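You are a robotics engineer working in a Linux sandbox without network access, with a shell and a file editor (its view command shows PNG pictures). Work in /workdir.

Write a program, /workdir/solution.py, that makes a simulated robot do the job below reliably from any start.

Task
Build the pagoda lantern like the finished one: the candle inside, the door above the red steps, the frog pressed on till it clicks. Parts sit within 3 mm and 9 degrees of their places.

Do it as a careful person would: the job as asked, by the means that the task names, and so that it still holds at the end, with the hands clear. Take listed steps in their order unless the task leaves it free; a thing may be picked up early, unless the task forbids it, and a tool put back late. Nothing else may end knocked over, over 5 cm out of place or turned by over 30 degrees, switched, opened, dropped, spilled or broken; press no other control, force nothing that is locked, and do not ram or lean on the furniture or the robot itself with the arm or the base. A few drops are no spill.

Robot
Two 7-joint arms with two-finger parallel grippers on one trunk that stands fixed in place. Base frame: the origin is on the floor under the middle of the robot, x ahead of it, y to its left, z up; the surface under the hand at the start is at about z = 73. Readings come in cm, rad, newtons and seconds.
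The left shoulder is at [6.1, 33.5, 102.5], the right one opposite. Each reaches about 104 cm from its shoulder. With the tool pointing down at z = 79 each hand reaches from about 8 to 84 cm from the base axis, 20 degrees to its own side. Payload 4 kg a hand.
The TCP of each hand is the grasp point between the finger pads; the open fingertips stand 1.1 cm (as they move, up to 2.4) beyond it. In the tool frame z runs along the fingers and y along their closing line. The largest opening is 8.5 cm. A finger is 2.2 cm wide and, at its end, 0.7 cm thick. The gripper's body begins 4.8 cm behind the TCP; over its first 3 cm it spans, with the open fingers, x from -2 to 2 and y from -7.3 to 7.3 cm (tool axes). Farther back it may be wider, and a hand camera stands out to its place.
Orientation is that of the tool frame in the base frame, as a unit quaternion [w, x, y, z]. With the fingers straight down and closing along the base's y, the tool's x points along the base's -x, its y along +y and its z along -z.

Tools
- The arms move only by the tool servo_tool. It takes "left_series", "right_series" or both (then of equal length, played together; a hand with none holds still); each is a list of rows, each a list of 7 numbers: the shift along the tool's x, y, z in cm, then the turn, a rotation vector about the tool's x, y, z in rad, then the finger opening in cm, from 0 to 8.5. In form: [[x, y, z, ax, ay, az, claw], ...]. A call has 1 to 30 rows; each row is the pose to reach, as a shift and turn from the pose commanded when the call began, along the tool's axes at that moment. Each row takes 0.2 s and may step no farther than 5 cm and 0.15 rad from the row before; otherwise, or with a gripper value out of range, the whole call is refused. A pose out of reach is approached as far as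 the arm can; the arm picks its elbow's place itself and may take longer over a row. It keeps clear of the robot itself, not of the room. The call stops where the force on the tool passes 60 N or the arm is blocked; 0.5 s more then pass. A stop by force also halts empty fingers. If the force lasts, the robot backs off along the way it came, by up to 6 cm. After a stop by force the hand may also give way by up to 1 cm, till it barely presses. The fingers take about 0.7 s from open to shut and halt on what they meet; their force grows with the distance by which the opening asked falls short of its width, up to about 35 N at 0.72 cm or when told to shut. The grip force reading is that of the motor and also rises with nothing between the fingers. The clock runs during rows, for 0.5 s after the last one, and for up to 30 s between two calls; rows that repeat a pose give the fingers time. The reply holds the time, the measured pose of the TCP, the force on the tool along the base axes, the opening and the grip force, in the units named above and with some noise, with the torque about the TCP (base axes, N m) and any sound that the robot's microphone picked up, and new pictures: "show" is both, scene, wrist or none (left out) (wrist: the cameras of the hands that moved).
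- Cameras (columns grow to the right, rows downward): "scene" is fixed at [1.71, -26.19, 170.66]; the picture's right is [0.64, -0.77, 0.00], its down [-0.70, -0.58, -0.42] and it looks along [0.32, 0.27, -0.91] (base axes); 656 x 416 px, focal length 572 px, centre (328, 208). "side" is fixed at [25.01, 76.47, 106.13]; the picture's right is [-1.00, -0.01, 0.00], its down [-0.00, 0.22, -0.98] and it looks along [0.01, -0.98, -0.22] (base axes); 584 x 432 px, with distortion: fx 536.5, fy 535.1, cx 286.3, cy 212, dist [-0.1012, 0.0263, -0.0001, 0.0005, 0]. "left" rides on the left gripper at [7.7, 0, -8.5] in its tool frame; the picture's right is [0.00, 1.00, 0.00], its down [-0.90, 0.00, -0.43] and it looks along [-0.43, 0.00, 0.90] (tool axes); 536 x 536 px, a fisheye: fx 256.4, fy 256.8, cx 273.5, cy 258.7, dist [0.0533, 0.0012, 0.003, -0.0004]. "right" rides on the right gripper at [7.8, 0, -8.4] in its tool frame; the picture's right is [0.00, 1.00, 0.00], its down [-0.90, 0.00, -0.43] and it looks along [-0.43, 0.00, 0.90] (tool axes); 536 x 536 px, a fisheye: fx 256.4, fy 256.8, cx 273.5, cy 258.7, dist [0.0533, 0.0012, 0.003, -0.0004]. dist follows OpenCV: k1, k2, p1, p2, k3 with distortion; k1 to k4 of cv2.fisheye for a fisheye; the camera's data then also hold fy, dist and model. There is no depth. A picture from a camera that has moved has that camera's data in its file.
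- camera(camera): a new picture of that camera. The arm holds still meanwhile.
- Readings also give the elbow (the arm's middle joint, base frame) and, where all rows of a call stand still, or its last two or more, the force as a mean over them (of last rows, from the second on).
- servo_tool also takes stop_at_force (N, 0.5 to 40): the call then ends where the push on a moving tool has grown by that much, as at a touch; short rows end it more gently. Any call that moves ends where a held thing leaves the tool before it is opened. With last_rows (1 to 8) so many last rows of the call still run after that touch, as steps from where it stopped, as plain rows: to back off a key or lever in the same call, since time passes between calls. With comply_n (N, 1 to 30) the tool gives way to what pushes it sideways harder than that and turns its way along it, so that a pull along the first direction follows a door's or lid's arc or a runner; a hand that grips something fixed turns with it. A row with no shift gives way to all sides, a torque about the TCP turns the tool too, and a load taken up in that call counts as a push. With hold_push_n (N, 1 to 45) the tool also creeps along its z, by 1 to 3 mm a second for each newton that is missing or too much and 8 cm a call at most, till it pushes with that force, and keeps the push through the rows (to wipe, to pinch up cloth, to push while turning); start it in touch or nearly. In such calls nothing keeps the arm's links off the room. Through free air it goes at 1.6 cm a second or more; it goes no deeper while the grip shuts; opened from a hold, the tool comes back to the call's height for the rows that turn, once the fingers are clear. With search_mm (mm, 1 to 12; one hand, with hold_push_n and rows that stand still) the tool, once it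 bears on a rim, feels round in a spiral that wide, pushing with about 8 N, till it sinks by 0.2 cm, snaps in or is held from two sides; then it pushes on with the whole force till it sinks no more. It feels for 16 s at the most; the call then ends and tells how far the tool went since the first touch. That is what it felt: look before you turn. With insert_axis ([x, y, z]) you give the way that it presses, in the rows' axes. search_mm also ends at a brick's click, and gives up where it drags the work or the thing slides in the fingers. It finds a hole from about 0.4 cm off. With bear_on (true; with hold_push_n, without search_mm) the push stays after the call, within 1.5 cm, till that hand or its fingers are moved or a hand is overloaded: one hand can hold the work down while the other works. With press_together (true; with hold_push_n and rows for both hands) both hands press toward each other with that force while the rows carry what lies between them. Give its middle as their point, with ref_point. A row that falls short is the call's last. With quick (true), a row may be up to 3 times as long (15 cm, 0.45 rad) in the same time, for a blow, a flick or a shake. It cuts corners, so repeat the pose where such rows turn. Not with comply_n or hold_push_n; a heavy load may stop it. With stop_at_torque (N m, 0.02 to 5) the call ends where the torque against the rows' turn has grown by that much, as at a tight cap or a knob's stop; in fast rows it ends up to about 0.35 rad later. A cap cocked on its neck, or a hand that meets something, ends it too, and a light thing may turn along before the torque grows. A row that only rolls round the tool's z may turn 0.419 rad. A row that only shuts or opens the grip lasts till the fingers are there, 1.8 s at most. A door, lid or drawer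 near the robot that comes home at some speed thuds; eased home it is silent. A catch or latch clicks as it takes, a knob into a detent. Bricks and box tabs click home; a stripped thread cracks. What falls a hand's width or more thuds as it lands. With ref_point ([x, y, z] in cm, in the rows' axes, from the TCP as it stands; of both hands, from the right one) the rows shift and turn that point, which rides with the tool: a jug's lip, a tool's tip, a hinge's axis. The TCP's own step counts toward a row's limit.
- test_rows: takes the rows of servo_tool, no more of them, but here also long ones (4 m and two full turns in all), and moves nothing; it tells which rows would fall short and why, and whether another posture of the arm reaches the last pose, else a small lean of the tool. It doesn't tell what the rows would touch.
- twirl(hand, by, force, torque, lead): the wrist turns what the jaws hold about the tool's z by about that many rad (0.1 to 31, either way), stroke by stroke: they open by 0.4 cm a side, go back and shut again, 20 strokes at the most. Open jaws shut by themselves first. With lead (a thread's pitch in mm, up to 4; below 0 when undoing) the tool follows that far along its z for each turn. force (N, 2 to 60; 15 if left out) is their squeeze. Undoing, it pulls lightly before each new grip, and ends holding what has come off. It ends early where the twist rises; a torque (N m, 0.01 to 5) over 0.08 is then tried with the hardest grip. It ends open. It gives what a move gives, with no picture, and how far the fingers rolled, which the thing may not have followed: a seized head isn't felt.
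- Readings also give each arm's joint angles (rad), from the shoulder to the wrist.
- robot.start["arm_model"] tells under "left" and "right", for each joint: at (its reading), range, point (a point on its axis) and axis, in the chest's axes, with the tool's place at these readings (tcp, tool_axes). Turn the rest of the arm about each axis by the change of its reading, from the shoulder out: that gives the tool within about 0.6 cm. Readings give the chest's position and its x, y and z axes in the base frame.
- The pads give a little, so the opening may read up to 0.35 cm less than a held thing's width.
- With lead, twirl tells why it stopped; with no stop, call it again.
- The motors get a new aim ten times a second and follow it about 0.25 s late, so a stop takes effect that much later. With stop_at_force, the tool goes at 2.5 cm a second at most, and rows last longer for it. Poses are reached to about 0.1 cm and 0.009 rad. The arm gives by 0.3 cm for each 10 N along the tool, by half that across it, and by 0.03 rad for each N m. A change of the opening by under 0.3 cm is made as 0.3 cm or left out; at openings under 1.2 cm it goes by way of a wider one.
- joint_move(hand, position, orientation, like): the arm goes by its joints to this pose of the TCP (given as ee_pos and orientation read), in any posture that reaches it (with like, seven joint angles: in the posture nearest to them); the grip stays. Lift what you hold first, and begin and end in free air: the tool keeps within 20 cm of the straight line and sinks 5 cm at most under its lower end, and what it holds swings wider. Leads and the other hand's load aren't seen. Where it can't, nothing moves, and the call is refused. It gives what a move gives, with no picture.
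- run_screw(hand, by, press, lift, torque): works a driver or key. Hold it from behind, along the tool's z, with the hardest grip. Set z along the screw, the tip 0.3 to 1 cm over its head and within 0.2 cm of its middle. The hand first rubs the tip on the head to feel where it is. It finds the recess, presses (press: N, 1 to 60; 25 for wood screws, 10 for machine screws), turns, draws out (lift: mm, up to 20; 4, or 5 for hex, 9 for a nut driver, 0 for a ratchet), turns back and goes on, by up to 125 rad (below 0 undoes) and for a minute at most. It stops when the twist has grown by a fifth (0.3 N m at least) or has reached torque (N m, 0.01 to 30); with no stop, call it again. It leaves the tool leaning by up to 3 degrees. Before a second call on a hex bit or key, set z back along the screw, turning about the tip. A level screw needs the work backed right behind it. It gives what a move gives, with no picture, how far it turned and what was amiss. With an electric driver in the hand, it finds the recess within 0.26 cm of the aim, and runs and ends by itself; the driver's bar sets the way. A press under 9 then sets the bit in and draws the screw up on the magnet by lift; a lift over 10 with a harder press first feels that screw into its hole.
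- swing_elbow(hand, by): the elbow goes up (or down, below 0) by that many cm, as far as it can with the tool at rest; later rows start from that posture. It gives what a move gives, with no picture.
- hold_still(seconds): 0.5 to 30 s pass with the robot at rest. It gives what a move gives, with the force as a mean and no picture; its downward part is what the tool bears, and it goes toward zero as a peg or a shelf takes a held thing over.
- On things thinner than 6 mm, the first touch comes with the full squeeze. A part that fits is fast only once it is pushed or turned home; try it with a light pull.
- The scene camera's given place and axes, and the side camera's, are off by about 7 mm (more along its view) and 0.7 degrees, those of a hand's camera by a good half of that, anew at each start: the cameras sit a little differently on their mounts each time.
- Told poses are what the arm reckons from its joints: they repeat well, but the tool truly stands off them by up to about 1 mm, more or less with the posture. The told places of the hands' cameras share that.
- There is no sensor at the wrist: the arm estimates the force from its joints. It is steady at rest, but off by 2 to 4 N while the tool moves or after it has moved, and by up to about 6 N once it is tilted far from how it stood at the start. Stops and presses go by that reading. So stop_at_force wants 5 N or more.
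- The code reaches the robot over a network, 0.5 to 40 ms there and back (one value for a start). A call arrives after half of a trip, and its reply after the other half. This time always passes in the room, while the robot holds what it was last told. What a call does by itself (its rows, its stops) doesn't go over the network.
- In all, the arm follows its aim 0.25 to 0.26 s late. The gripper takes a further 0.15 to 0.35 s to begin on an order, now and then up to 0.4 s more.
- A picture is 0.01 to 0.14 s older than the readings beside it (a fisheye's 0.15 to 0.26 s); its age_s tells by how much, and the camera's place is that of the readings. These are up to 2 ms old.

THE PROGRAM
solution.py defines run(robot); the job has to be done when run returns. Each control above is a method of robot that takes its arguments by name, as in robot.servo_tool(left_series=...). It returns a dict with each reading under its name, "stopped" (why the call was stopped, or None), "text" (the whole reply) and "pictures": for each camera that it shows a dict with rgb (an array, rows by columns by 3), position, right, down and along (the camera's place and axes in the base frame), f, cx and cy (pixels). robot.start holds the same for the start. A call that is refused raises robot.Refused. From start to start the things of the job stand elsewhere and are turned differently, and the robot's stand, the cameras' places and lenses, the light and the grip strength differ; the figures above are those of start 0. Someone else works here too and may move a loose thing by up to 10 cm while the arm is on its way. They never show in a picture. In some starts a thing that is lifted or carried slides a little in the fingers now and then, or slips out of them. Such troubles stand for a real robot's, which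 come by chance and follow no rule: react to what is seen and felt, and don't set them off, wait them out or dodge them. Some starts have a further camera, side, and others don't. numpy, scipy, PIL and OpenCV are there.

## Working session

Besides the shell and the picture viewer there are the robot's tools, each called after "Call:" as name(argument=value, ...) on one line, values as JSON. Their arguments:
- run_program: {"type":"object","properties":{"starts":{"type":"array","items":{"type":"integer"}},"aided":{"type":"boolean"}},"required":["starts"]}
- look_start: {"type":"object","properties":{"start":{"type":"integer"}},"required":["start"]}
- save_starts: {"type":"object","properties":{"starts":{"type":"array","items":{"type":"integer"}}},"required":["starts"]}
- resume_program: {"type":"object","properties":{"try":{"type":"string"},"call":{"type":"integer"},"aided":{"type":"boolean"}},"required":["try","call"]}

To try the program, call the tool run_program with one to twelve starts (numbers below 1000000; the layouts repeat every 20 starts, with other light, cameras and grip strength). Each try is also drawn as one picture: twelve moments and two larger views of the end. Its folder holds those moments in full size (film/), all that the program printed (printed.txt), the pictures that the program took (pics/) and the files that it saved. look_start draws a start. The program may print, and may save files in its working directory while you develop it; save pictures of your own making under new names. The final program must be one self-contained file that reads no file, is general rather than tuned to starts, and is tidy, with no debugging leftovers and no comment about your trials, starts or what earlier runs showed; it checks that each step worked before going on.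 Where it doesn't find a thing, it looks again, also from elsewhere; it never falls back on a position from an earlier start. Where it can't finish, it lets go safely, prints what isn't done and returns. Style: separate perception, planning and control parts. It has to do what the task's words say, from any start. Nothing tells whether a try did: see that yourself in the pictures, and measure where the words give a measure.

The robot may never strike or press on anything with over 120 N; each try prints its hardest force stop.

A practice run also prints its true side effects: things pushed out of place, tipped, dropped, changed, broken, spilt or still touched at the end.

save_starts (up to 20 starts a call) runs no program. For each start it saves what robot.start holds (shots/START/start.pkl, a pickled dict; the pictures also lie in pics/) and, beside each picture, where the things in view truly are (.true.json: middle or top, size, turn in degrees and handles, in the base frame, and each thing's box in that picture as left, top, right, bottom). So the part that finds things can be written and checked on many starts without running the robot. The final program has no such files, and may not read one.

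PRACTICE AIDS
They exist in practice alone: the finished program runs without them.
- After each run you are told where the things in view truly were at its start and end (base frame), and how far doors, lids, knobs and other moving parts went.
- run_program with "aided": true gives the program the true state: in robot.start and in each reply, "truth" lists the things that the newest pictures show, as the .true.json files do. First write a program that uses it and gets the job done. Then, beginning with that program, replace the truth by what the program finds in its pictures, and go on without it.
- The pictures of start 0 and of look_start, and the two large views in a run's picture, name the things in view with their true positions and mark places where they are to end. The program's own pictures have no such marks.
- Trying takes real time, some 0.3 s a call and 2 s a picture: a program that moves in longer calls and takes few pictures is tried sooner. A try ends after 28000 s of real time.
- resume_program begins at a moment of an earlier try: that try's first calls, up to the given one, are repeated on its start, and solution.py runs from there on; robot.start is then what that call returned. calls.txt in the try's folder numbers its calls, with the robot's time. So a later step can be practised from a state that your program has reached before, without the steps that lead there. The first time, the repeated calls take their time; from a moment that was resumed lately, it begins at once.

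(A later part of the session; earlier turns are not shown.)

```bash
cd /workdir && cat src/e_plan.py
```

```text
# ---------------------------------------------------------------------------------- planning
# A stance is a pose of the tool with its closing line level: x, y, z, yaw and pitch. At yaw 0 the
# camera is on the robot's side of the hand; a pitch below 0 points the fingers away from the camera.

HIGH = TABLE + 37           # the hand clears a finished lantern at this height
LOOK = 6.0                  # the hand looks at a part from this far above the grip
ARRIVE = 4.0                # a part comes in this far above its seat
HANDY = np.array([42, -6])  # where both hands work with ease


def tool_pose(stance):
    return pose(stance[:3], turn(UP * stance[3]) @ np.diag([-1.0, 1, -1]) @ turn([0, stance[4], 0]))


def stance_of(tool, near_yaw=0.0):
    yaw = np.arctan2(-tool[0, 1], tool[1, 1])
    return np.array([*tool[:3, 3], near_yaw + wrap(yaw - near_yaw), np.arctan2(tool[2, 0], -tool[2, 2])])


def raised(stance, by):
    return stance + [0, 0, by, 0, 0]


def resample(stances, step, swing):
    """The same path in even steps of at most that length and angle."""
    stances = np.asarray(stances, float)
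    moves = np.diff(stances, axis=0)
    effort = np.maximum(np.linalg.norm(moves[:, :3], axis=1) / step, np.linalg.norm(moves[:, 3:], axis=1) / swing)
    along = np.r_[0, np.cumsum(effort + 1e-9)]
    marks = np.linspace(0, along[-1], int(np.ceil(along[-1])) + 1)
    return np.column_stack([np.interp(marks, along, column) for column in stances.T])


class Kinematics:
    """Foresees the joint angles of one arm, which follows a path with the least joint motion."""
    LENGTH = 71.5           # from the shoulder to the wrist
    MARGINS = np.array([0.15, 0.15, 0.15, 0.15, 0.15, 0.1, 0.25])
    POSTURES = np.array([[-0.15, 0.53, -0.8, 1.34, 0.37, 1.42, 0], [0.25, 0.4, 0, 1.5, 0, 1.3, 0], [0.6, 0.5, 0.8, 1.45, -0.4, 1.4, 0]])

    def __init__(self, model, chest):
        self.reference, self.limits = np.array(model['at']), np.array(model['range'])
        self.points, self.axes = apply(chest, np.array(model['point'])), unit(np.array(model['axis']) @ chest[:3, :3].T)
        self.tool = chest @ pose(model['tcp'], Rotation.from_matrix(np.array(model['tool_axes']).T).as_matrix())
        self.shoulder, self.wrist = self.points[1], apply(np.linalg.inv(self.tool), self.points[5])

    def forward(self, joints):
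        """The tool's pose, and each joint's place and axis."""
        motion, points, axes = np.eye(4), [], []
        for point, axis, angle in zip(self.points, self.axes, joints - self.reference):
            points.append(apply(motion, point))
            axes.append(motion[:3, :3] @ axis)
            rotation = cv2.Rodrigues(axis * angle)[0]
            motion = motion @ pose(point - rotation @ point, rotation)
        return motion @ self.tool, np.array(points), np.array(axes)

    def solve(self, joints, target, rounds):
        for _ in range(rounds):
            tool, points, axes = self.forward(joints)
            gap = np.r_[(target - tool)[:3, 3] / 100, turn_vector(target @ np.linalg.inv(tool))]
            jacobian = np.vstack([np.cross(axes, tool[:3, 3] - points).T / 100, axes.T])
            step = jacobian.T @ np.linalg.solve(jacobian @ jacobian.T + 1e-4 * np.eye(6), gap)
            joints = joints + step / max(1, np.abs(step).max() / 0.5)
        return joints

    def bearing(self, position):
        return np.arctan2(position[1] - self.shoulder[1], position[0] - self.shoulder[0])

    def ceiling(self, stance):
        """How high the TCP can go from a stance."""
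        wrist = apply(tool_pose(stance), self.wrist) - self.shoulder
        return stance[2] - wrist[2] + np.sqrt(max(self.LENGTH ** 2 - wrist[:2] @ wrist[:2], 0))

    def reaches(self, stance):
        """Whether the arm gets to a stance, clear of the trunk, and can leave it upward."""
        wrist = apply(tool_pose(stance), self.wrist)
        return 28 < np.linalg.norm(wrist - self.shoulder) < self.LENGTH and wrist[0] > 12 and self.ceiling(stance) > TABLE + 24

    def postures(self, stance):
        """Joint angles for a stance with the elbow out, up and in."""
        for seed in self.POSTURES:
            yaw = stance_of(self.forward(seed)[0])[3]
            joints = self.solve(seed, tool_pose([*stance[:3], yaw, stance[4]]), 8)
            joints[6] = wrap(joints[6] + np.sign(self.forward(joints)[2][6, 2]) * (stance[3] - yaw))
            yield self.solve(joints, tool_pose(stance), 4)

    def trace(self, joints, stances, ground=None):
        """The joint angles at the path's end; None where it nears a limit or brings the elbow or the forearm low."""
        low = np.minimum(self.limits[:, 0] + self.MARGINS, joints - 0.02)
        high = np.maximum(self.limits[:, 1] - self.MARGINS, joints + 0.02)
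        for stance in resample(stances, 4, 0.25)[1:]:
            before, joints = joints, self.solve(joints, tool_pose(stance), 2)
            tool, points, _ = self.forward(joints)
            if (np.any((joints < low) | (joints > high)) or np.abs(joints - before).max() > 0.6 or joints[5] < 0.15
                    or np.linalg.norm(tool[:3, 3] - stance[:3]) > 0.5 or points[3, 2] < TABLE + 36):
                return None
            forearm = np.linspace(points[5], points[3], 12)
            if ground is not None and np.any(ground.heights[ground.cells(forearm)] > forearm[:, 2] - 4.5):
                return None
        return joints


@cache
def hand_points(opening):
    """Points all over the gripper, its camera and the wrist, in the tool frame."""
    tip, gap = fingertip(opening), opening / 2
    parts = [box((-2, 2), (-4.3, 4.3), (-4.8, -10)), box((-5.3, -3), (-2, 2), (-8.2, -12.5)),
             box((3, 10.1), (-1.3, 1.3), (-8.3, -11.8)), box((0, 8.1), (-4.6, 4.6), (-13.8, -16.5)),
             block(-16, -10, 3.9, 3.9), block(-36, -16, 4.8, 4.8)]
    links = [np.vstack([box((-1.5, 1.5), (side * gap, side * (gap + 3.3)), (tip - 4.1,)),
                        box((-2, 2), (0, side * (5.4 + 0.3 * gap)), (-6.5, -9.5))]) for side in (-1, 1)]
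    fingers = [np.vstack([box((-1.1, 1.1), (side * gap, side * (gap + 0.75)), (tip,)),
                          box((-1.3, 1.3), (side * gap, side * (gap + 1.5)), (tip - 3.9,))]) for side in (-1, 1)]
    return np.vstack([outer_points(Shape([(DARK, points) for points in group], spacing))
                      for group, spacing in ((parts, 4.0), (links, 2.0), (fingers, 1.2))])


def outer_points(shape, step=1.2):
    """A thin cloud of points on a shape's edges and faces."""
    along = np.concatenate([np.linspace(*edge, 2 + int(np.linalg.norm(edge[1] - edge[0]) / step)) for edge in shape.edges])
    points = np.vstack([shape.corners, along, shape.skin[0]])
    return points[np.unique(np.round(points / (0.55 * max(shape.spacing, step))), axis=0, return_index=True)[1]]


@cache
def part_points(kind):
    return outer_points(kind.shape)


class Ground:
    """A height map of the table, the things on it and the wall, grown by a margin."""
    CELL, CORNER, SIZE = 0.25, np.array([0.0, -80.0]), (440, 640)

    def __init__(self, scene, without, margin):
        self.heights = np.full(self.SIZE, TABLE, np.float32)
        self.heights[self.cells(scene.clutter)] = TABLE + 3
        for shape, place in scene.things(without):
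            for _, points in shape.pieces:
                points, mask = apply(place, points), np.zeros(self.SIZE, np.uint8)
                cv2.fillConvexPoly(mask, cv2.convexHull(np.column_stack(self.cells(points)[::-1]).astype(np.int32)), 1)
                if place is scene.sample:
                    mask = cv2.dilate(mask, np.ones((5, 5)))
                self.heights[mask > 0] = np.maximum(self.heights[mask > 0], points[:, 2].max())
        size = 2 * round(margin / self.CELL) + 1
        self.heights = cv2.dilate(self.heights, cv2.getStructuringElement(cv2.MORPH_ELLIPSE, (size, size)))
        self.heights[int((scene.table.high[0] - self.CORNER[0]) / self.CELL):] = np.inf

    def cells(self, points):
        index = np.rint((points[..., :2] - self.CORNER) / self.CELL).astype(int)
        return index[..., 0].clip(0, self.SIZE[0] - 1), index[..., 1].clip(0, self.SIZE[1] - 1)

    def lowest(self, body, stance):
        """How low the TCP may go at a stance before these points of the tool frame touch."""
        points = apply(tool_pose([*stance[:2], 0, *stance[3:]]), body)
        return (self.heights[self.cells(points)] - points[:, 2]).max()


def route(ground, body, start, goal, clearance, vias):
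    """A path from start to goal that stays low but clear: its legs up, across and down. None where there's none."""
    options = [[start, goal]] + [[start, [*via, 0, *start[3:]], [*via, 0, *goal[3:]], goal] for via in vias]
    best, least = None, np.inf
    for corners in options:
        path = resample(np.array(corners) * [1, 1, 0, 1, 1], 1.2, 0.12)
        if 8 * len(path) > least:
            continue
        needed = np.array([ground.lowest(body, stance) for stance in path]) + clearance
        needed[[0, -1]] = np.maximum(needed[[0, -1]], [start[2], goal[2]])
        steps = np.arange(len(path))
        path[:, 2] = (needed - 2.0 * np.maximum(np.abs(steps[:, None] - steps) - 1, 0)).max(1)
        cost = (path[:, 2] - TABLE + 2).sum()
        if cost < least and path[:, 2].max() < HIGH + 5:
            best, least = [np.array([start, path[0]]), path, np.array([path[-1], goal])], cost
    return best


@dataclass
class Trip:
    """The way of an empty hand to a stance; posture and home are set where the arm has to re-form first."""
    legs: list
    joints: np.ndarray
    posture: np.ndarray = None
    home: np.ndarray = None


def overhead(model, start, goal):
    """The legs of a way that passes over everything, as high as the arm reaches."""
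    across = resample([raised(stance, max(HIGH - stance[2], 0)) for stance in (start, goal)], 3, 0.12)
    across[:, 2] = [min(stance[2], max(model.ceiling(stance), min(start[2], goal[2]))) for stance in across]
    return [np.array([start, across[0]]), across, np.array([across[-1], goal])]


def trips(arm, goal, find_legs, ground=None):
    """The trips to a stance that the arm's joints allow, first those that begin in its present posture."""
    start = arm.stance()
    direct = start[3] + wrap(goal[3] - start[3])
    starts = [(None, start, yaw) for yaw in (direct, direct - 2 * np.pi * np.sign(direct - start[3]))]
    yaw = goal[3] + arm.model.bearing(arm.home) - arm.model.bearing(goal)
    homes = [np.array([*arm.home, yaw + extra, 0]) for extra in (-0.8 * arm.side, 0.8 * arm.side)]
    postures = ((joints, home, goal[3]) for home in homes for joints in arm.model.postures(home) if abs(joints[6]) < 2.8)
    for posture, begin, yaw in itertools.chain(starts, postures):
        legs = find_legs(begin, np.array([*goal[:3], yaw, goal[4]]))
        joints = legs and arm.model.trace(arm.joints() if posture is None else posture, np.vstack(legs), ground)
        if joints is not None:
            yield Trip(legs, joints, posture, begin)


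@dataclass(eq=False)
class Grasp:
    """One way of taking a part."""
    pose: np.ndarray        # of the tool, in the part's frame
    stance: np.ndarray
    width: float
    opening: float
    cost: float


@dataclass
class Transfer:
    """How a part is taken and where it goes."""
    arm: 'Arm'
    trip: Trip
    grasp: Grasp
    target: np.ndarray      # the part's pose at the end
    way: np.ndarray         # the stances that take it across


def grasp_pose(side, pitch, level, width, depth):
    """The tool's pose in a part's frame, with the fingertips that deep beyond a point of the part's axis."""
    return tool_pose([0, 0, level, side, pitch]) @ pose(UP * (depth - fingertip(width)))


def upright_grasps(kind):
    """Grasps of a standing part, as (cost, pose, width); the lowest corner of the fingertips is at its grip height."""
    depth = 0.3 if kind in (LARGE_ROOF, SMALL_ROOF) else 0.7
    steepest = 25 if kind in (LARGE_ROOF, SMALL_ROOF, FROG) else 40
    for side in np.arange(0, 2 * np.pi - 0.01, np.pi / 6 if kind.round else QUARTER):
        askew = abs(wrap(side, QUARTER)) * (kind is FROG)       # square to the roof, the fingertips pass its neck
        for pitch in np.radians([each for each in (0, -8, 8, -16, 16, -24, 24, -32, 32, -40) if abs(each) <= steepest]):
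            for higher in (0, 0.9) if kind in (FLOOR, STOREY) else (0,):
                level = kind.grip + higher + depth * np.cos(pitch) + 1.1 * abs(np.sin(pitch))
                cost = 12 * abs(pitch) + 3 * max(pitch, 0) + 12 * askew + 10 * higher
                yield cost, grasp_pose(side, pitch, level, kind.width, depth), kind.width


def lying_grasps(kind, place):
    """Grasps of a part that lies or leans, as (cost, pose, width). They close along the line about which it has tipped."""
    first = np.arctan2(place[2, 1], place[2, 0]) if kind.round else 0
    for side in first + np.arange(4) * QUARTER:
        straight = place @ tool_pose([0, 0, 0, side, 0])
        if abs(straight[2, 1]) < 0.4:
            for (level, width), depth, pitch in itertools.product(kind.handles, (0.7, 0.0), np.radians(np.arange(-40, 61, 10))):
                grasp = grasp_pose(side, pitch - stance_of(straight)[4], level, width, depth)
                yield 3 * pitch ** 2 + 10 * abs(straight[2, 1]) - 3 * depth, grasp, width


class Planner:
    """Finds collision-free ways for the hands in the scene as it is known now."""

    def __init__(self, scene, moving=None):
        self.scene, self.kind = scene, moving
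        self.near, self.around = Ground(scene, moving, 0.25), Ground(scene, moving, 1.0)
        self.everything, self.wide = Ground(scene, None, 1.0), Ground(scene, moving, 5.0)

    def vias(self, start, goal):
        low, high = self.scene.table.low, self.scene.table.high
        middle = (start[:2] + goal[:2]) / 2
        spots = [middle + offset for offset in ((0, 0), (-8, 0), (-16, 0), (0, -10), (0, 10))]
        spots += [end[:2] + offset for end in (start, goal) for offset in ((-12, 0), (-8, -12), (-8, 12))]
        return np.clip(spots, low + 8, high - 12)

    def trips(self, arm, goal):
        """Ways for an empty hand to a stance near the table, the simplest first."""
        body = hand_points(8.5)
        clearance = np.clip(goal[2] - self.everything.lowest(body, goal), 4, 7.5)
        return trips(arm, goal, lambda begin, end: route(self.everything, body, begin, end, clearance, self.vias(begin, end)), self.wide)

    def allows(self, arm, stance):
        return arm.model.reaches(stance) and self.everything.lowest(hand_points(8.5), stance) < stance[2] - 1.5

    def visit(self, arm, goal):
        """A way to a stance from which to look; None where there's none."""
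        return next(self.trips(arm, goal), None) if self.allows(arm, goal) else None

    def way_upright(self, arm):
        """The legs that bring a leaning, empty hand upright near by; none where there's no such way."""
        start = arm.stance()
        for shift in sorted(box((0, -8, -16, 8), (0, -8, 8), (0,)), key=np.linalg.norm):
            legs = route(self.everything, hand_points(8.5), start, np.array([*start[:3] + shift, start[3], 0]), 4, [])
            if legs and arm.model.trace(arm.joints(), np.vstack(legs[:2])) is not None:
                return legs[:2]
        return []

    def calibration_stances(self, arm):
        """Stances round one open spot of the table, from which the arm's camera sees it from all sides."""
        table, wanted = self.scene.table, np.array([42, 12 * arm.side, TABLE])
        spots = grid(*(np.arange(low + 10, high - 14, 3) for low, high in zip(table.low, table.high)), TABLE).reshape(-1, 3)
        ways = np.array([(0, 26, 0), (0, 13, 0.35), (0, 15, -0.35), (1, 13, 0), (2, 13, 0), (1, 19, 0)])
        for spot in sorted(spots, key=lambda each: np.linalg.norm(each - wanted)):
            stances = [np.array([*(spot + UP * height), quarters * QUARTER * arm.side, pitch]) for quarters, height, pitch in ways]
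            if all(self.allows(arm, stance) for stance in stances):
                return stances
        return []

    def lookouts(self, arm, place, ways):
        """Stances that look at a thing from all sides, as (cost, stance). A way is a height, a standoff and a pitch."""
        easiest = arm.model.bearing(place[:3, 3]) + 0.4 * arm.side
        for (rank, (height, standoff, pitch)), k in itertools.product(enumerate(ways), range(8)):
            yaw = yaw_of(place) + (k + 1) * np.pi / 4
            stance = np.array([*apply(upright(place[:3, 3], yaw), np.array([-standoff, 0, height])), yaw, pitch])
            if self.allows(arm, stance):
                yield 2 * rank + 1.5 * (k % 2) + abs(wrap(yaw - easiest)), stance

    def carry(self, hold, width, start, goal):
        """The legs of a way for the hand with the moving part in it."""
        body = np.vstack([hand_points(width), apply(hold, part_points(self.kind))])
        return route(self.around, body, start, goal, 1.8, self.vias(start, goal))

    def grasps(self):
        """The grasps of the moving part that leave room for the hand, each with the widest opening that fits."""
        kind, place = self.kind, self.scene.loose[self.kind]
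        upward = tilt_of(place) < 0.1
        for cost, grasp, width in upright_grasps(kind) if upward else lying_grasps(kind, place):
            stance = stance_of(place @ grasp)
            for spare in (1.8, 1.3, 0.9):
                opening = min(round(width + spare, 2), 8.5)
                if self.near.lowest(hand_points(opening), stance) < stance[2] - 0.1:
                    if upward or kind.shape.depth(apply(grasp, hand_points(opening))).min() > 0:
                        yield Grasp(grasp, stance, width, opening, cost + 3 * (1.8 - spare))
                    break

    def drops(self, arm, grasp, targets):
        """The stances in which an arm can leave the part at one of the targets, as (cost, target, stance)."""
        released = hand_points(min(round(grasp.width + 1.2, 2), 8.5))
        for cost, target in targets:
            drop = stance_of(target @ grasp.pose, grasp.stance[3])
            peg = 1.2 * (np.linalg.norm((target - self.scene.tower)[:2, 3]) < 1)
            if arm.model.reaches(drop) and arm.model.reaches(raised(drop, LOOK)) and self.near.lowest(released, drop) < drop[2] + peg:
                sweep = drop[3] - grasp.stance[3]
                for each in (sweep, sweep - np.copysign(2 * np.pi, sweep)):
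                    yield cost + 1.2 * abs(each), target, np.array([*drop[:3], grasp.stance[3] + each, drop[4]])

    def transfer(self, arms, targets, shunned):
        """The best way to bring the moving part to a target; None where there's none.

        arms holds (cost, arm); targets gives the (cost, pose) for a grasp; shunned lists the (arm, stance) of failed grasps.
        """
        options = []
        for grasp, (arm_cost, arm) in itertools.product(self.grasps(), arms):
            stance = grasp.stance
            if arm.model.reaches(stance) and arm.model.reaches(raised(stance, LOOK)):
                failed = sum(arm is other and abs(wrap(stance[3] - tried[3])) < 0.4 for other, tried in shunned)
                cost = grasp.cost + arm_cost + 4 * failed + 0.3 * abs(wrap(stance[3] - arm.model.bearing(stance) - 0.6 * arm.side))
                options += [(cost + extra, arm, grasp, target, drop) for extra, target, drop in self.drops(arm, grasp, targets(self, grasp))]
        arrivals = cache(lambda arm, grasp: list(self.trips(arm, raised(grasp.stance, LOOK))))
        options = (option for option in sorted(options, key=lambda option: option[0]) if arrivals(*option[1:3]))
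        for _, arm, grasp, target, drop in itertools.islice(options, 150):
            legs = self.carry(np.linalg.inv(grasp.pose), grasp.width, grasp.stance, raised(drop, ARRIVE))
            for trip in arrivals(arm, grasp) if legs else ():
                path = np.vstack([raised(grasp.stance, LOOK), *legs, drop, raised(drop, LOOK)])
                if arm.model.trace(trip.joints, path, self.wide) is not None:
                    return Transfer(arm, trip, grasp, target, legs[1])
        return None

    def way_aside(self, arm, hold):
        """The legs and the target that get rid of a held part, even if it hangs lower than is known; None where there are none."""
        grasp = Grasp(np.linalg.inv(hold.pose), arm.stance(), hold.width, hold.width, 0)
        hanging = np.linalg.inv(arm.tool()) @ shifted(arm.tool() @ hold.pose, -3 * UP)
        for _, target, drop in sorted(self.drops(arm, grasp, self.free_places(grasp)), key=lambda option: option[0])[:60]:
            legs = self.carry(hanging, hold.width, grasp.stance, raised(drop, ARRIVE + 1))
            if legs and arm.model.trace(arm.joints(), np.vstack([*legs, drop]), self.wide) is not None:
                return legs, target
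        return None

    def over_frog(self, arms):
        """An arm, its way to above the frog on the tower and its grasp of it, in the frog's frame; None where there are none."""
        options = []
        for (arm_cost, arm), (cost, grasp, _) in itertools.product(arms, upright_grasps(FROG)):
            above = raised(stance_of(self.scene.seat_of(FROG) @ grasp), LOOK + 1)
            options.append((arm_cost + cost + 0.5 * abs(wrap(above[3] - arm.stance()[3])), arm, grasp, above))
        for _, arm, grasp, above in sorted(options, key=lambda option: option[0]):
            if trip := self.visit(arm, above):
                return arm, trip, grasp
        return None

    def seats(self, grasp):
        """The poses in which the moving part may sit on the tower, as (cost, pose)."""
        yaws = np.arange(0, 2 * np.pi - 0.01, self.kind.symmetry or np.pi / 6)
        return [(0, self.scene.seat_of(self.kind) @ upright((0, 0, 0), yaw)) for yaw in yaws]

    def free_places(self, grasp):
        """Poses on open spots in which a grasp can leave the part upright, or as nearly so as it can, as (cost, pose)."""
        lean = stance_of(grasp.pose)[4]
        for pitch in {np.clip(lean, *limits) for limits in ((-0.7, 1.05), (-0.5, 0.8))}:
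            if abs(lean - pitch) < max(0.55, abs(wrap(lean - grasp.stance[4])) - 1.1):
                for (cost, spot), yaw in itertools.product(self.free_spots, grasp.stance[3] + np.arange(6) * np.pi / 3):
                    rotation = tool_pose([0, 0, 0, yaw, pitch])[:3, :3] @ grasp.pose[:3, :3].T
                    yield cost + 12 * abs(lean - pitch) + 3 * pitch ** 2, self.kind.shape.resting(rotation, spot)

    @cached_property
    def free_spots(self):
        """Places on the table with room for the moving part and the hand round it, as (cost, position)."""
        room = ndimage.distance_transform_edt(self.everything.heights <= TABLE) * Ground.CELL
        table = self.scene.table
        spots = grid(*(np.arange(low + 7, high - 9, 1.5) for low, high in zip(table.low, table.high)), TABLE).reshape(-1, 3)
        spare = room[self.near.cells(spots)] - np.linalg.norm(self.kind.shape.corners[:, :2], axis=1).max()
        costs = 0.12 * np.linalg.norm(spots[:, :2] - HANDY, axis=1) - np.minimum(spare, 5)
        costs += 0.5 * np.maximum(0, 18 - np.linalg.norm(spots - self.scene.sample[:3, 3], axis=1))
        costs[spare < 0.5] = np.inf
        chosen = []
        while len(chosen) < 5 and np.isfinite(costs.min()):
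            chosen.append((costs.min(), spots[costs.argmin()]))
            costs[np.linalg.norm(spots - chosen[-1][1], axis=1) < 7] = np.inf
        return chosen
```

```bash
cd /workdir && cat src/f_control.py
```

```text
# ---------------------------------------------------------------------------------- control

class Setback(Exception):
    """A step didn't go as planned."""


class Shortfall(Setback):
    """The arm didn't get as far as it was told."""


class Arm:
    """One arm with its gripper and its camera. Both arms keep the same readings up to date."""

    def __init__(self, robot, name, readings):
        self.robot, self.name, self.readings = robot, name, readings
        self.side = 1 if name == 'left' else -1
        self.model = Kinematics(readings['arm_model'][name], pose(readings['chest position'], np.array(readings['chest axes']).T))
        self.home, self.parking = np.array([42, 8 * self.side, HIGH]), np.array([30, 50 * self.side, HIGH])
        self.aim, self.opening = self.tool(), 8.5       # what the arm was last told
        self.mounts, self.mount_error, self.calibrated = [], np.zeros(6), False
        self.snapped = False                            # whether a snap was heard, and no pop since

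    def read(self, name):
        return np.array(self.readings[f'{self.name}_{name}'], float)

    def tool(self):
        return pose(self.read('ee_pos'), Rotation.from_quat(np.roll(self.read('orientation'), -1)).as_matrix())

    def stance(self, near_yaw=0.0):
        return stance_of(self.tool(), near_yaw)

    def joints(self):
        return self.read('joint angles')

    def push(self):
        return self.read('ft_force')[2]

    def look(self):
        picture = self.robot.camera(camera=self.name)['pictures'][self.name]
        self.mounts.append(np.linalg.inv(self.tool()) @ camera_pose(picture))
        tool = camera_pose(picture) @ np.linalg.inv(squared(np.mean(self.mounts, axis=0)))
        return View(picture, self.mount_error, tool, float(np.clip(self.read('grip_width'), 0, 8.5)))

    def _call(self, control, aim, **arguments):
        """Runs one control that should end at the pose aim. True where it ended at the touch that was asked for."""
        try:
            reply = control(**arguments)
        except self.robot.Refused as refusal:
            raise Setback(f'the {self.name} arm refused: {refusal}') from refusal
        self.readings.update(reply)
        heard = str(reply.get('heard', ''))
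        if 'snap' in heard or 'pop' in heard:
            self.snapped = heard.rfind('snap') > heard.rfind('pop')
        tool = self.tool()
        if reply['stopped']:
            self.aim = tool
        elif self.push() > 5:
            self.aim = aim
        else:
            self.aim = squared(0.65 * aim + 0.35 * tool) if np.linalg.norm((aim - tool)[:3, 3]) < 0.5 else tool
        if reply['stopped'] and 'as was asked' not in reply['stopped']:
            raise Setback(reply['stopped'])
        return bool(reply['stopped'])

    def grip(self, opening):
        """Drives the fingers to an opening and tells where they halted."""
        self.opening = float(np.clip(opening, 0, 8.5))
        self._call(self.robot.servo_tool, self.aim, **{f'{self.name}_series': [[0, 0, 0, 0, 0, 0, self.opening]]})
        return float(self.read('grip_width'))

    def _rows(self, waypoints):
        """Takes as many poses off the list as fit into one call; returns them as moves from the present aim."""
        moves, reached = [np.eye(4)], self.aim
        while waypoints and len(moves) <= 20 and np.linalg.norm(turn_vector(moves[-1])) < 1.5:
            step = np.linalg.inv(reached) @ waypoints[0]
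            share = 1 / max(np.linalg.norm(step[:3, 3]) / 4.5, np.linalg.norm(turn_vector(step)) / 0.135, 1)
            reached = waypoints.pop(0) if share == 1 else reached @ pose(share * step[:3, 3], turn(share * turn_vector(step)))
            moves.append(np.linalg.inv(self.aim) @ reached)
        return moves[1:]

    def follow(self, legs, step=3.5, touch=None):
        """Moves along legs of stances, so many cm a row. True where a touch of that force ended the move."""
        waypoints = [tool_pose(stance) for leg in legs if np.ptp(leg, axis=0).max() > 0.01
                     for stance in (*resample(leg, step, 0.13)[1:], leg[-1])]
        options = {} if touch is None else {'stop_at_force': touch}
        while waypoints:
            moves = self._rows(waypoints)
            rows, aim = [[*move[:3, 3].tolist(), *turn_vector(move).tolist(), self.opening] for move in moves], self.aim @ moves[-1]
            if self._call(self.robot.servo_tool, aim, **{f'{self.name}_series': rows}, **options):
                return True
            gap = np.linalg.inv(aim) @ self.tool()
            if self.push() < 12 and (np.linalg.norm(gap[:3, 3]) > 1.5 or np.linalg.norm(turn_vector(gap)) > 0.2):
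                raise Shortfall(f'the {self.name} arm falls short of its aim')
        return False

    def move(self, goal, step=3.5, touch=None):
        """Moves straight to a stance near by. True where a touch ended the move."""
        return self.follow([np.array([stance_of(self.aim, goal[3]), goal])], step, touch)

    def feel(self, goal, step, force=6):
        """Moves straight toward a stance. True where something is in the way: it stops the hand twice at one place."""
        stops = []
        while self.move(goal, step, force + min(len(stops), 3)):
            stops.append(self.stance()[:3])
            if len(stops) > 6 or (len(stops) > 1 and np.linalg.norm(stops[-1] - stops[-2]) < 0.12):
                return True
        return False

    def settle(self, goal):
        """Moves to a stance near by and corrects till it is there exactly."""
        for _ in range(3):
            self.move(goal, 1.5)
            gap = self.stance(goal[3]) - goal
            if np.linalg.norm(gap[:3]) < 0.08 and np.linalg.norm(gap[3:]) < 0.015:
                return
        if np.linalg.norm(gap[:3]) > 0.3 or np.linalg.norm(gap[3:]) > 0.04:
            raise Shortfall(f'the {self.name} arm falls short of its aim')

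    def press(self, force, give):
        """Bears down in small steps till something snaps, the force is reached or the hand sinks by more than give.

        Then eases off to a light push.
        """
        start = self.stance()
        for depth in np.arange(0.25, 6, 0.25):
            self.move(raised(start, -depth), 0.125)
            if self.snapped or self.push() > force or start[2] - self.stance()[2] > give:
                break
        self.move(raised(self.stance(), -0.3), 0.5)

    def rise(self, by):
        """Moves straight up as far as the arm can, but no higher than needed to clear everything."""
        stance = self.stance()
        room = min(HIGH, self.model.ceiling(stance)) - stance[2]
        if room > 1:
            with suppress(Shortfall):
                self.move(raised(stance, min(by, room)))

    def withdraw(self, position):
        """Goes high over everything to a position, turning with the arm so as to spare the wrist."""
        start = self.stance()
        yaw = start[3] + self.model.bearing(position) - self.model.bearing(start)
        self.follow(overhead(self.model, start, np.array([*position, yaw, 0])))

    def park(self):
        if np.linalg.norm(self.stance()[:3] - self.parking) > 5:
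            self.withdraw(self.parking)

    def travel(self, trip):
        """Makes a trip with the empty hand."""
        if trip.posture is not None:
            self.withdraw(self.home + 8 * UP)
            above = tool_pose(raised(trip.home, 8))
            self._call(self.robot.joint_move, above, hand=self.name, position=above[:3, 3].tolist(), like=trip.posture.tolist(),
                       orientation=np.roll(Rotation.from_matrix(above[:3, :3]).as_quat(), 1).tolist())
            self.move(trip.home)
        self.follow(trip.legs)
```

```bash
cd /workdir && cat src/g_task.py
```

```text
# ---------------------------------------------------------------------------------- the job

# Stances high over the table from which the right hand surveys it; the later rounds see behind things.
OUTLOOKS = [[(45, -24, 108, -0.26, -0.26), (42, -4, 108, -0.26, -0.26), (40, 16, 108, -0.26, -0.26)],
            [(50, 5, 108, -1.6, 0), (50, -28, 108, 0.8, 0)],
            [(30, -15, 108, 0, 0), (38, 14, 108, 0.9, -0.2)]]
# Ways to look at a thing from near by: the TCP's height over its foot, its standoff and the pitch.
FROM_ABOVE = (8, 0, 0), (11, 0, 0), (15, 2, 0), (7.5, 2, -0.35)
FROM_ASIDE = (10.5, 6, 0), (10.5, 0, -0.4), (14, 8, 0)
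FROM_HIGH = (15, 0, 0), (19, 2, 0), (24, 4, 0)
NUDGES = 0.17 * np.array([(0, 0), (0, 0), (1, 0), (-1, 0), (0, 1), (0, -1), (1, 1), (-1, -1), (1, -1), (-1, 1)])
FROG_BACK = 3.2             # height of the frog's back above its foot
HOVER = 1.5                 # a part this far above its seat is just clear of the peg
SEATED = 0.33               # a part that stops less than this above its seat has gone over the peg
SURVEYS = 20                # the job is given up after so many fresh beginnings


class Builder:
    """Carries out the job step by step, and checks each step."""

    def __init__(self, robot):
        readings = dict(robot.start)
        self.right, self.left = Arm(robot, 'right', readings), Arm(robot, 'left', readings)
        self.scene = Scene()
        self.holder = self.hold = None      # the arm that holds a part, and how it holds it
        self.shunned = {kind: [] for kind in KINDS}
        self.clicked = False

    def to_do(self):
        """What isn't done yet, in words."""
        steps = [f'the {kind.name} is not in place' for kind in KINDS[self.scene.built:]]
        return steps or ['the frog is not pressed home'] * (not self.clicked)

    def build(self):
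        for _ in range(SURVEYS):
            try:
                self.let_go()
                self.survey()
                while self.to_do():
                    if self.scene.built == len(KINDS):
                        self.press_frog()
                    elif not self.add(KINDS[self.scene.built]):
                        break
            except Setback as setback:
                print(f'Setback: {setback}')
            if not self.to_do():
                return

    # ------------------------------------------------------------------ looking

    def arms(self):
        """Both arms, as (cost, arm); the right one is preferred."""
        return [(0, self.right), (4 if self.left.calibrated else 6, self.left)]

    def use(self, arm):
        """Gets the other arm out of the way and this one's camera calibrated. False where this one had to move for that."""
        (self.left if arm is self.right else self.right).park()
        if arm.calibrated:
            return True
        self.calibrate(arm)
        return False

    def calibrate(self, arm, views=()):
        planner, views = Planner(self.scene), list(views)
        stances = planner.calibration_stances(arm)
        for stance in stances:
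            if trip := planner.visit(arm, stance):
                arm.travel(trip)
                views.append(arm.look())
        error, matches = calibrate(views, stances[0]) if stances else (None, 0)
        if matches < 60:
            raise Setback(f'the {arm.name} camera sees too little to be calibrated')
        arm.mount_error, arm.calibrated = error, True

    def survey(self):
        """Finds everything anew, from more and more places as long as something is missing."""
        arm, scene, views = self.right, self.scene, []
        self.left.park()
        for stances in OUTLOOKS:
            for stance in stances:
                if trip := next(trips(arm, np.array(stance), partial(overhead, arm.model)), None):
                    arm.travel(trip)
                    views.append(arm.look())
            scene.survey(views)
            if scene.sample is not None and not arm.calibrated:
                self.calibrate(arm, views)
                views = [view.remounted(arm.mount_error) for view in views]
                scene.survey(views)
            if scene.sample is not None and not scene.missing():
                break
        if scene.sample is None or scene.tower is None:
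            raise Setback('the plinth or the finished lantern is not to be seen')
        if scene.trusted is None:
            scene.trusted = dict(scene.loose)
        if scene.built == 1 and COLUMN in scene.loose:
            self.inspect_plinth()

    def close_views(self, place, ways, count):
        """Yields up to so many views of a thing, each from another side where that can be."""
        planner, yaws = Planner(self.scene), []
        for arm in sorted((self.right, self.left), key=lambda each: each.side * (28 - place[1, 3])):
            lookouts = list(planner.lookouts(arm, place, ways))
            while lookouts and len(yaws) < count:
                lookouts.sort(key=lambda entry: entry[0] + sum(6 * max(1.5 - abs(wrap(entry[1][3] - yaw)), 0) for yaw in yaws))
                stance = lookouts.pop(0)[1]
                self.use(arm)
                if trip := planner.visit(arm, stance):
                    arm.opening = 8.5
                    arm.travel(trip)
                    yaws.append(stance[3])
                    yield arm.look()

    def inspect_plinth(self):
        for view in self.close_views(self.scene.tower, FROM_HIGH, 1):
            if not self.scene.refine_tower(view):
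                raise Setback('the plinth is no longer in its place')
            self.scene.tower = face_steps(self.scene.tower, Evidence([view], self.scene.table))

    def examine(self, kind):
        """Looks from several sides how a part lies. A lost one is sought where it seemed to show, and on the tower."""
        scene = self.scene
        on_tower = [shifted(scene.seat_of(KINDS[scene.built]), UP)]
        for place, reach in [(scene.loose[kind], 2)] if kind in scene.loose else [(each, 6) for each in scene.hints[kind] + on_tower]:
            scene.loose[kind], middle = place, apply(place, kind.shape.centre)
            views = list(self.close_views(upright([*middle[:2], max(middle[2] - 3, TABLE)], 0), FROM_ASIDE, 4))
            if views and scene.examine(kind, views, reach):
                return
        raise Setback(f'the {kind.name} is not to be seen')

    def find_front(self, kind):
        """Looks closely which way the chamber's door or the frog faces. Returns the views that show it."""
        views = []
        for view in self.close_views(self.scene.loose[kind], *((FROM_ASIDE, 6) if kind is CHAMBER else (FROM_ABOVE, 2))):
            views.append(view)
            if not self.scene.refine(kind, views[-1:]):
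                raise Setback(f'the {kind.name} is no longer in its place')
            if self.scene.face(kind, views) and kind is CHAMBER:
                return views
        return views if kind is FROG else None

    def check_top(self, arm):
        """Returns a view that shows the topmost part sitting right; otherwise that part counts as loose again."""
        kind, view = KINDS[self.scene.built - 1], arm.look()
        sits = self.scene.top_sits(view)
        if sits and kind is CHAMBER:
            sits = self.door_faces_steps()
        if not sits:
            self.scene.built -= not self.clicked
            raise Setback(f'the {kind.name} does not sit as it should')
        return view

    def door_faces_steps(self):
        """False where near views of the tower plainly show the door on another side than the steps."""
        seat, views = self.scene.seat_of(CHAMBER), []
        for view in self.close_views(seat, FROM_ASIDE, 3):
            views.append(view)
            place, margin = face_door(seat, Evidence(views, self.scene.table))
            if margin > PLAIN_DOOR:
                return place[:3, 0] @ seat[:3, 0] > 0.5
        return True

    # ------------------------------------------------------------------ moving parts

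    def add(self, kind):
        """Puts the next part on the tower. False where something had to be moved on the table instead."""
        if self.scene.is_doubtful(kind):
            self.examine(kind)
        transfer = None
        if stands(self.scene.loose[kind]) and len(self.shunned[kind]) < 2:
            views = self.find_front(kind) if kind.symmetry > QUARTER else []
            transfer = views is not None and self.approach(kind, Planner.seats, views)
        if not transfer:
            self.restand(kind)
            return False
        self.pick(kind, transfer, 0.2)
        self.carry(transfer)
        transfer.arm.snapped = False
        self.seat(transfer.target)
        self.release()
        self.scene.built += 1
        self.clicked = kind is FROG and transfer.arm.snapped
        self.check_top(transfer.arm)
        print(f'The {kind.name} is in place.')
        return True

    def restand(self, kind):
        """Stands a part on an open spot of the table; where no hand gets at it, its nearest neighbour instead."""
        loose = self.scene.loose
        gaps = {other: np.linalg.norm((place - loose[kind])[:3, 3]) - other.shape.radius for other, place in loose.items()}
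        for each in sorted(loose, key=lambda other: (other is not kind, gaps[other]))[:3]:
            if each is not kind and self.scene.is_doubtful(each):
                self.examine(each)
            if transfer := self.approach(each, Planner.free_places):
                print(f'Standing the {each.name} on an open spot.')
                self.pick(each, transfer, 1.3)
                self.carry(transfer)
                self.set_down(transfer.target)
                self.shunned[kind].clear()
                return
        raise Setback(f'no hand gets at the {kind.name}')

    def approach(self, kind, targets, views=()):
        """Plans a part's transfer and brings the open hand over it, where it checks the plan by a close look."""
        for _ in range(4):
            transfer = Planner(self.scene, kind).transfer(self.arms(), targets, self.shunned[kind])
            if transfer is None:
                return None
            arm, before = transfer.arm, self.scene.loose[kind]
            if not self.use(arm):
                continue
            arm.opening = transfer.grasp.opening
            arm.travel(transfer.trip)
            view = arm.look()
            if not self.scene.refine(kind, [view]) or self.scene.has_changed(view):
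                raise Setback(f'things round the {kind.name} are no longer in their places')
            if kind is FROG and targets is Planner.seats:
                views = [*views, view] if np.linalg.norm((self.scene.loose[kind] - before)[:3, 3]) < 0.6 else [view]
                self.scene.face(kind, views)
            change = np.linalg.inv(before) @ self.scene.loose[kind]
            if np.linalg.norm(change[:3, 3]) < 0.6 and np.linalg.norm(turn_vector(change)) < 0.2:
                return transfer
        raise Setback(f'the {kind.name} keeps showing in other places')

    def pick(self, kind, transfer, shortfall):
        """Takes the part, also where the fingers meet something up to that far before their aim."""
        arm, grasp, place = transfer.arm, transfer.grasp, self.scene.loose[kind]
        stance = stance_of(place @ grasp.pose)
        arm.settle(raised(stance, LOOK - 1))
        if not self.scene.shows(kind, arm.look()):
            raise Setback(f'the {kind.name} is no longer in its place')
        self.shunned[kind].append((arm, stance))
        self.scene.trusted.pop(kind, None)
        if not arm.feel(stance, 1.5):
            arm.settle(stance)
        elif arm.stance()[2] > stance[2] + shortfall:
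            raise Setback(f'the hand met something on its way to the {kind.name}')
        else:
            arm.move(raised(arm.stance(), 0.15))
        if abs(arm.grip(grasp.width - 0.8) - grasp.width + 0.05) > 0.35:
            raise Setback(f'the fingers did not close on the {kind.name} as they should')
        self.holder, self.hold = arm, Hold(kind, grasp.width, place, arm.look(), self.scene.table)
        del self.scene.loose[kind]
        self.shunned[kind].pop()

    def carry(self, transfer):
        """Brings the held part to just above its target."""
        way = transfer.way
        start = self.holder.stance(way[0, 3])
        goal = raised(stance_of(transfer.target @ np.linalg.inv(self.hold.pose), way[-1, 3]), ARRIVE)
        lifted = np.array([*start[:2], max(way[0, 2], start[2] + 1), *start[3:]])
        self.holder.follow([np.array([start, lifted]), np.vstack([lifted, way[1:]]), np.array([way[-1], goal])], 2.5)

    def aim(self, target):
        """Looks at the held part and the tower. Returns the seat, turned like the target, and the stance that fills it."""
        kind, view = self.hold.kind, self.holder.look()
        if not self.hold.update(view):
            raise Setback(f'the {kind.name} has shifted too much in the fingers')
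        if not self.scene.refine_tower(view, [(kind.shape, view.tool @ self.hold.pose)]):
            raise Setback('the tower is no longer in its place')
        seat = shifted(self.scene.seat_of(kind), self.scene.plumb())
        seat = seat @ upright((0, 0, 0), kind.nearest_turn(yaw_of(np.linalg.inv(seat) @ target)))
        return seat, self.hold.stance_for(seat)

    def seat(self, target):
        """Lowers the held part over its peg; where it lands on top instead, looks again and feels round."""
        arm, name = self.holder, self.hold.kind.name
        seat, stance = self.aim(target)
        arm.settle(raised(stance, ARRIVE - 0.5))
        for nudge in NUDGES:
            if arm.feel(raised(stance, HOVER), 1.5):        # the part has slid lower than it last showed
                arm.move(raised(arm.stance(), 0.5))
            seat, stance = self.aim(target)
            stance[:2] += turn(UP * yaw_of(seat))[:2, :2] @ nudge
            arm.settle(raised(stance, HOVER))
            if not arm.feel(raised(stance, -0.8), 0.25, 5):
                raise Setback(f'the {name} met no seat')
            if (arm.tool() @ self.hold.pose)[2, 3] - seat[2, 3] < SEATED:
                return
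            arm.move(raised(stance, HOVER), 1.0)
        raise Setback(f'the {name} does not go onto its seat')

    def set_down(self, place):
        """Lowers the held part till it touches, at about that place, and lets it go."""
        self.holder.feel(raised(self.hold.stance_for(place), -1.5), 0.5, 5)
        self.release()

    def release(self):
        arm = self.holder
        arm.grip(self.hold.width + 1.2)
        self.holder = self.hold = None
        arm.rise(LOOK + 1)
        self.level(arm, 0.45)

    def level(self, arm, pitch):
        """Brings a hand upright that leans by more than that, since a bent wrist keeps it from rising."""
        if abs(arm.stance()[4]) > pitch and self.scene.table is not None:
            arm.follow(Planner(self.scene).way_upright(arm))

    # ------------------------------------------------------------------ the frog

    def reach_frog(self):
        """Brings an open hand over the frog on the tower. Returns the arm and its grasp, in the frog's frame."""
        for _ in range(3):
            if way := Planner(self.scene).over_frog(self.arms()):
                arm, trip, grasp = way
                if self.use(arm):
                    arm.opening = 8.5
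                    arm.travel(trip)
                    return arm, grasp
        raise Setback('no hand reaches the frog')

    def turn_frog(self, arm, grasp, by):
        """Turns the frog on its stud."""
        start, goal = (stance_of(self.scene.seat_of(FROG) @ upright(0.1 * UP, half * by) @ grasp) for half in (-0.5, 0.5))
        arm.opening = FROG.width + 1.8
        arm.settle(raised(start, LOOK - 1))
        if arm.feel(start, 1.5):
            raise Setback('the hand met something on its way to the frog')
        arm.settle(start)
        arm.grip(FROG.width - 0.8)
        arm.settle(goal)
        arm.grip(FROG.width + 1.2)
        arm.rise(LOOK)

    def straighten_frog(self):
        """Makes the frog face the front, which has to be before the click. Ends as reach_frog does."""
        for _ in range(6):
            views = list(self.close_views(self.scene.seat_of(FROG), FROM_ABOVE, 2))
            arm, grasp = self.reach_frog()
            views.append(self.check_top(arm))
            seat = self.scene.seat_of(FROG)
            askew = yaw_of(np.linalg.inv(seat) @ face_frog(seat, Evidence(views, self.scene.table)))
            if abs(askew) < 0.07:
                return arm, grasp
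            self.turn_frog(arm, grasp, np.clip(-askew, -0.9, 0.9))
        raise Setback('the frog does not turn to the front')

    def press_frog(self):
        """Presses on the frog's back with the shut fingertips till it clicks."""
        arm, grasp = self.straighten_frog()
        stance = stance_of(self.scene.seat_of(FROG) @ grasp_pose(*stance_of(grasp)[3:], FROG_BACK, 0, 0))
        arm.grip(0)
        arm.settle(raised(stance, 1.5))
        arm.snapped = False
        if arm.feel(raised(stance, -1.2), 0.25) and not arm.snapped:
            arm.press(50, 0.6)
        self.clicked = arm.snapped
        arm.rise(LOOK - 2)
        arm.grip(8.5)
        self.check_top(arm)
        if not self.clicked:
            raise Setback('the frog has not clicked')
        print('The frog has clicked.')

    # ------------------------------------------------------------------ letting go

    def put_aside(self):
        """Sets the held part down on an open spot; where there's no way to one, on what is below it."""
        arm = self.holder
        arm.rise(3)
        if way := Planner(self.scene, self.hold.kind).way_aside(arm, self.hold):
            arm.follow(way[0], 2.5)
            self.set_down(way[1])
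        else:
            place = arm.tool() @ self.hold.pose
            self.set_down(self.hold.kind.shape.resting(place[:3, :3], [*apply(place, self.hold.kind.shape.centre * UP)[:2], TABLE]))

    def let_go(self):
        """Sets down what a hand holds, and lifts both hands clear of everything."""
        if self.holder and self.holder.read('grip_width') > self.hold.width - 0.6:
            self.put_aside()
        self.holder = self.hold = None
        for arm in (self.right, self.left):
            if 0 < arm.opening < arm.read('grip_width') - 0.2:
                arm.grip(arm.read('grip_width') + 1.2)
            arm.rise(LOOK)
            self.level(arm, 0.2)
            arm.rise(np.inf)
            arm.opening = 8.5

    def finish(self):
        """Leaves the hands empty and clear of the work."""
        for _ in range(3):
            try:
                self.let_go()
                self.right.park()
                self.left.park()
                return
            except Setback as setback:
                print(f'Setback: {setback}')


def run(robot):
    builder = Builder(robot)
    try:
        builder.build()
    finally:
        builder.finish()
        print(f'Not done: {"; ".join(builder.to_do())}.' if builder.to_do() else 'The lantern is finished.')
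```

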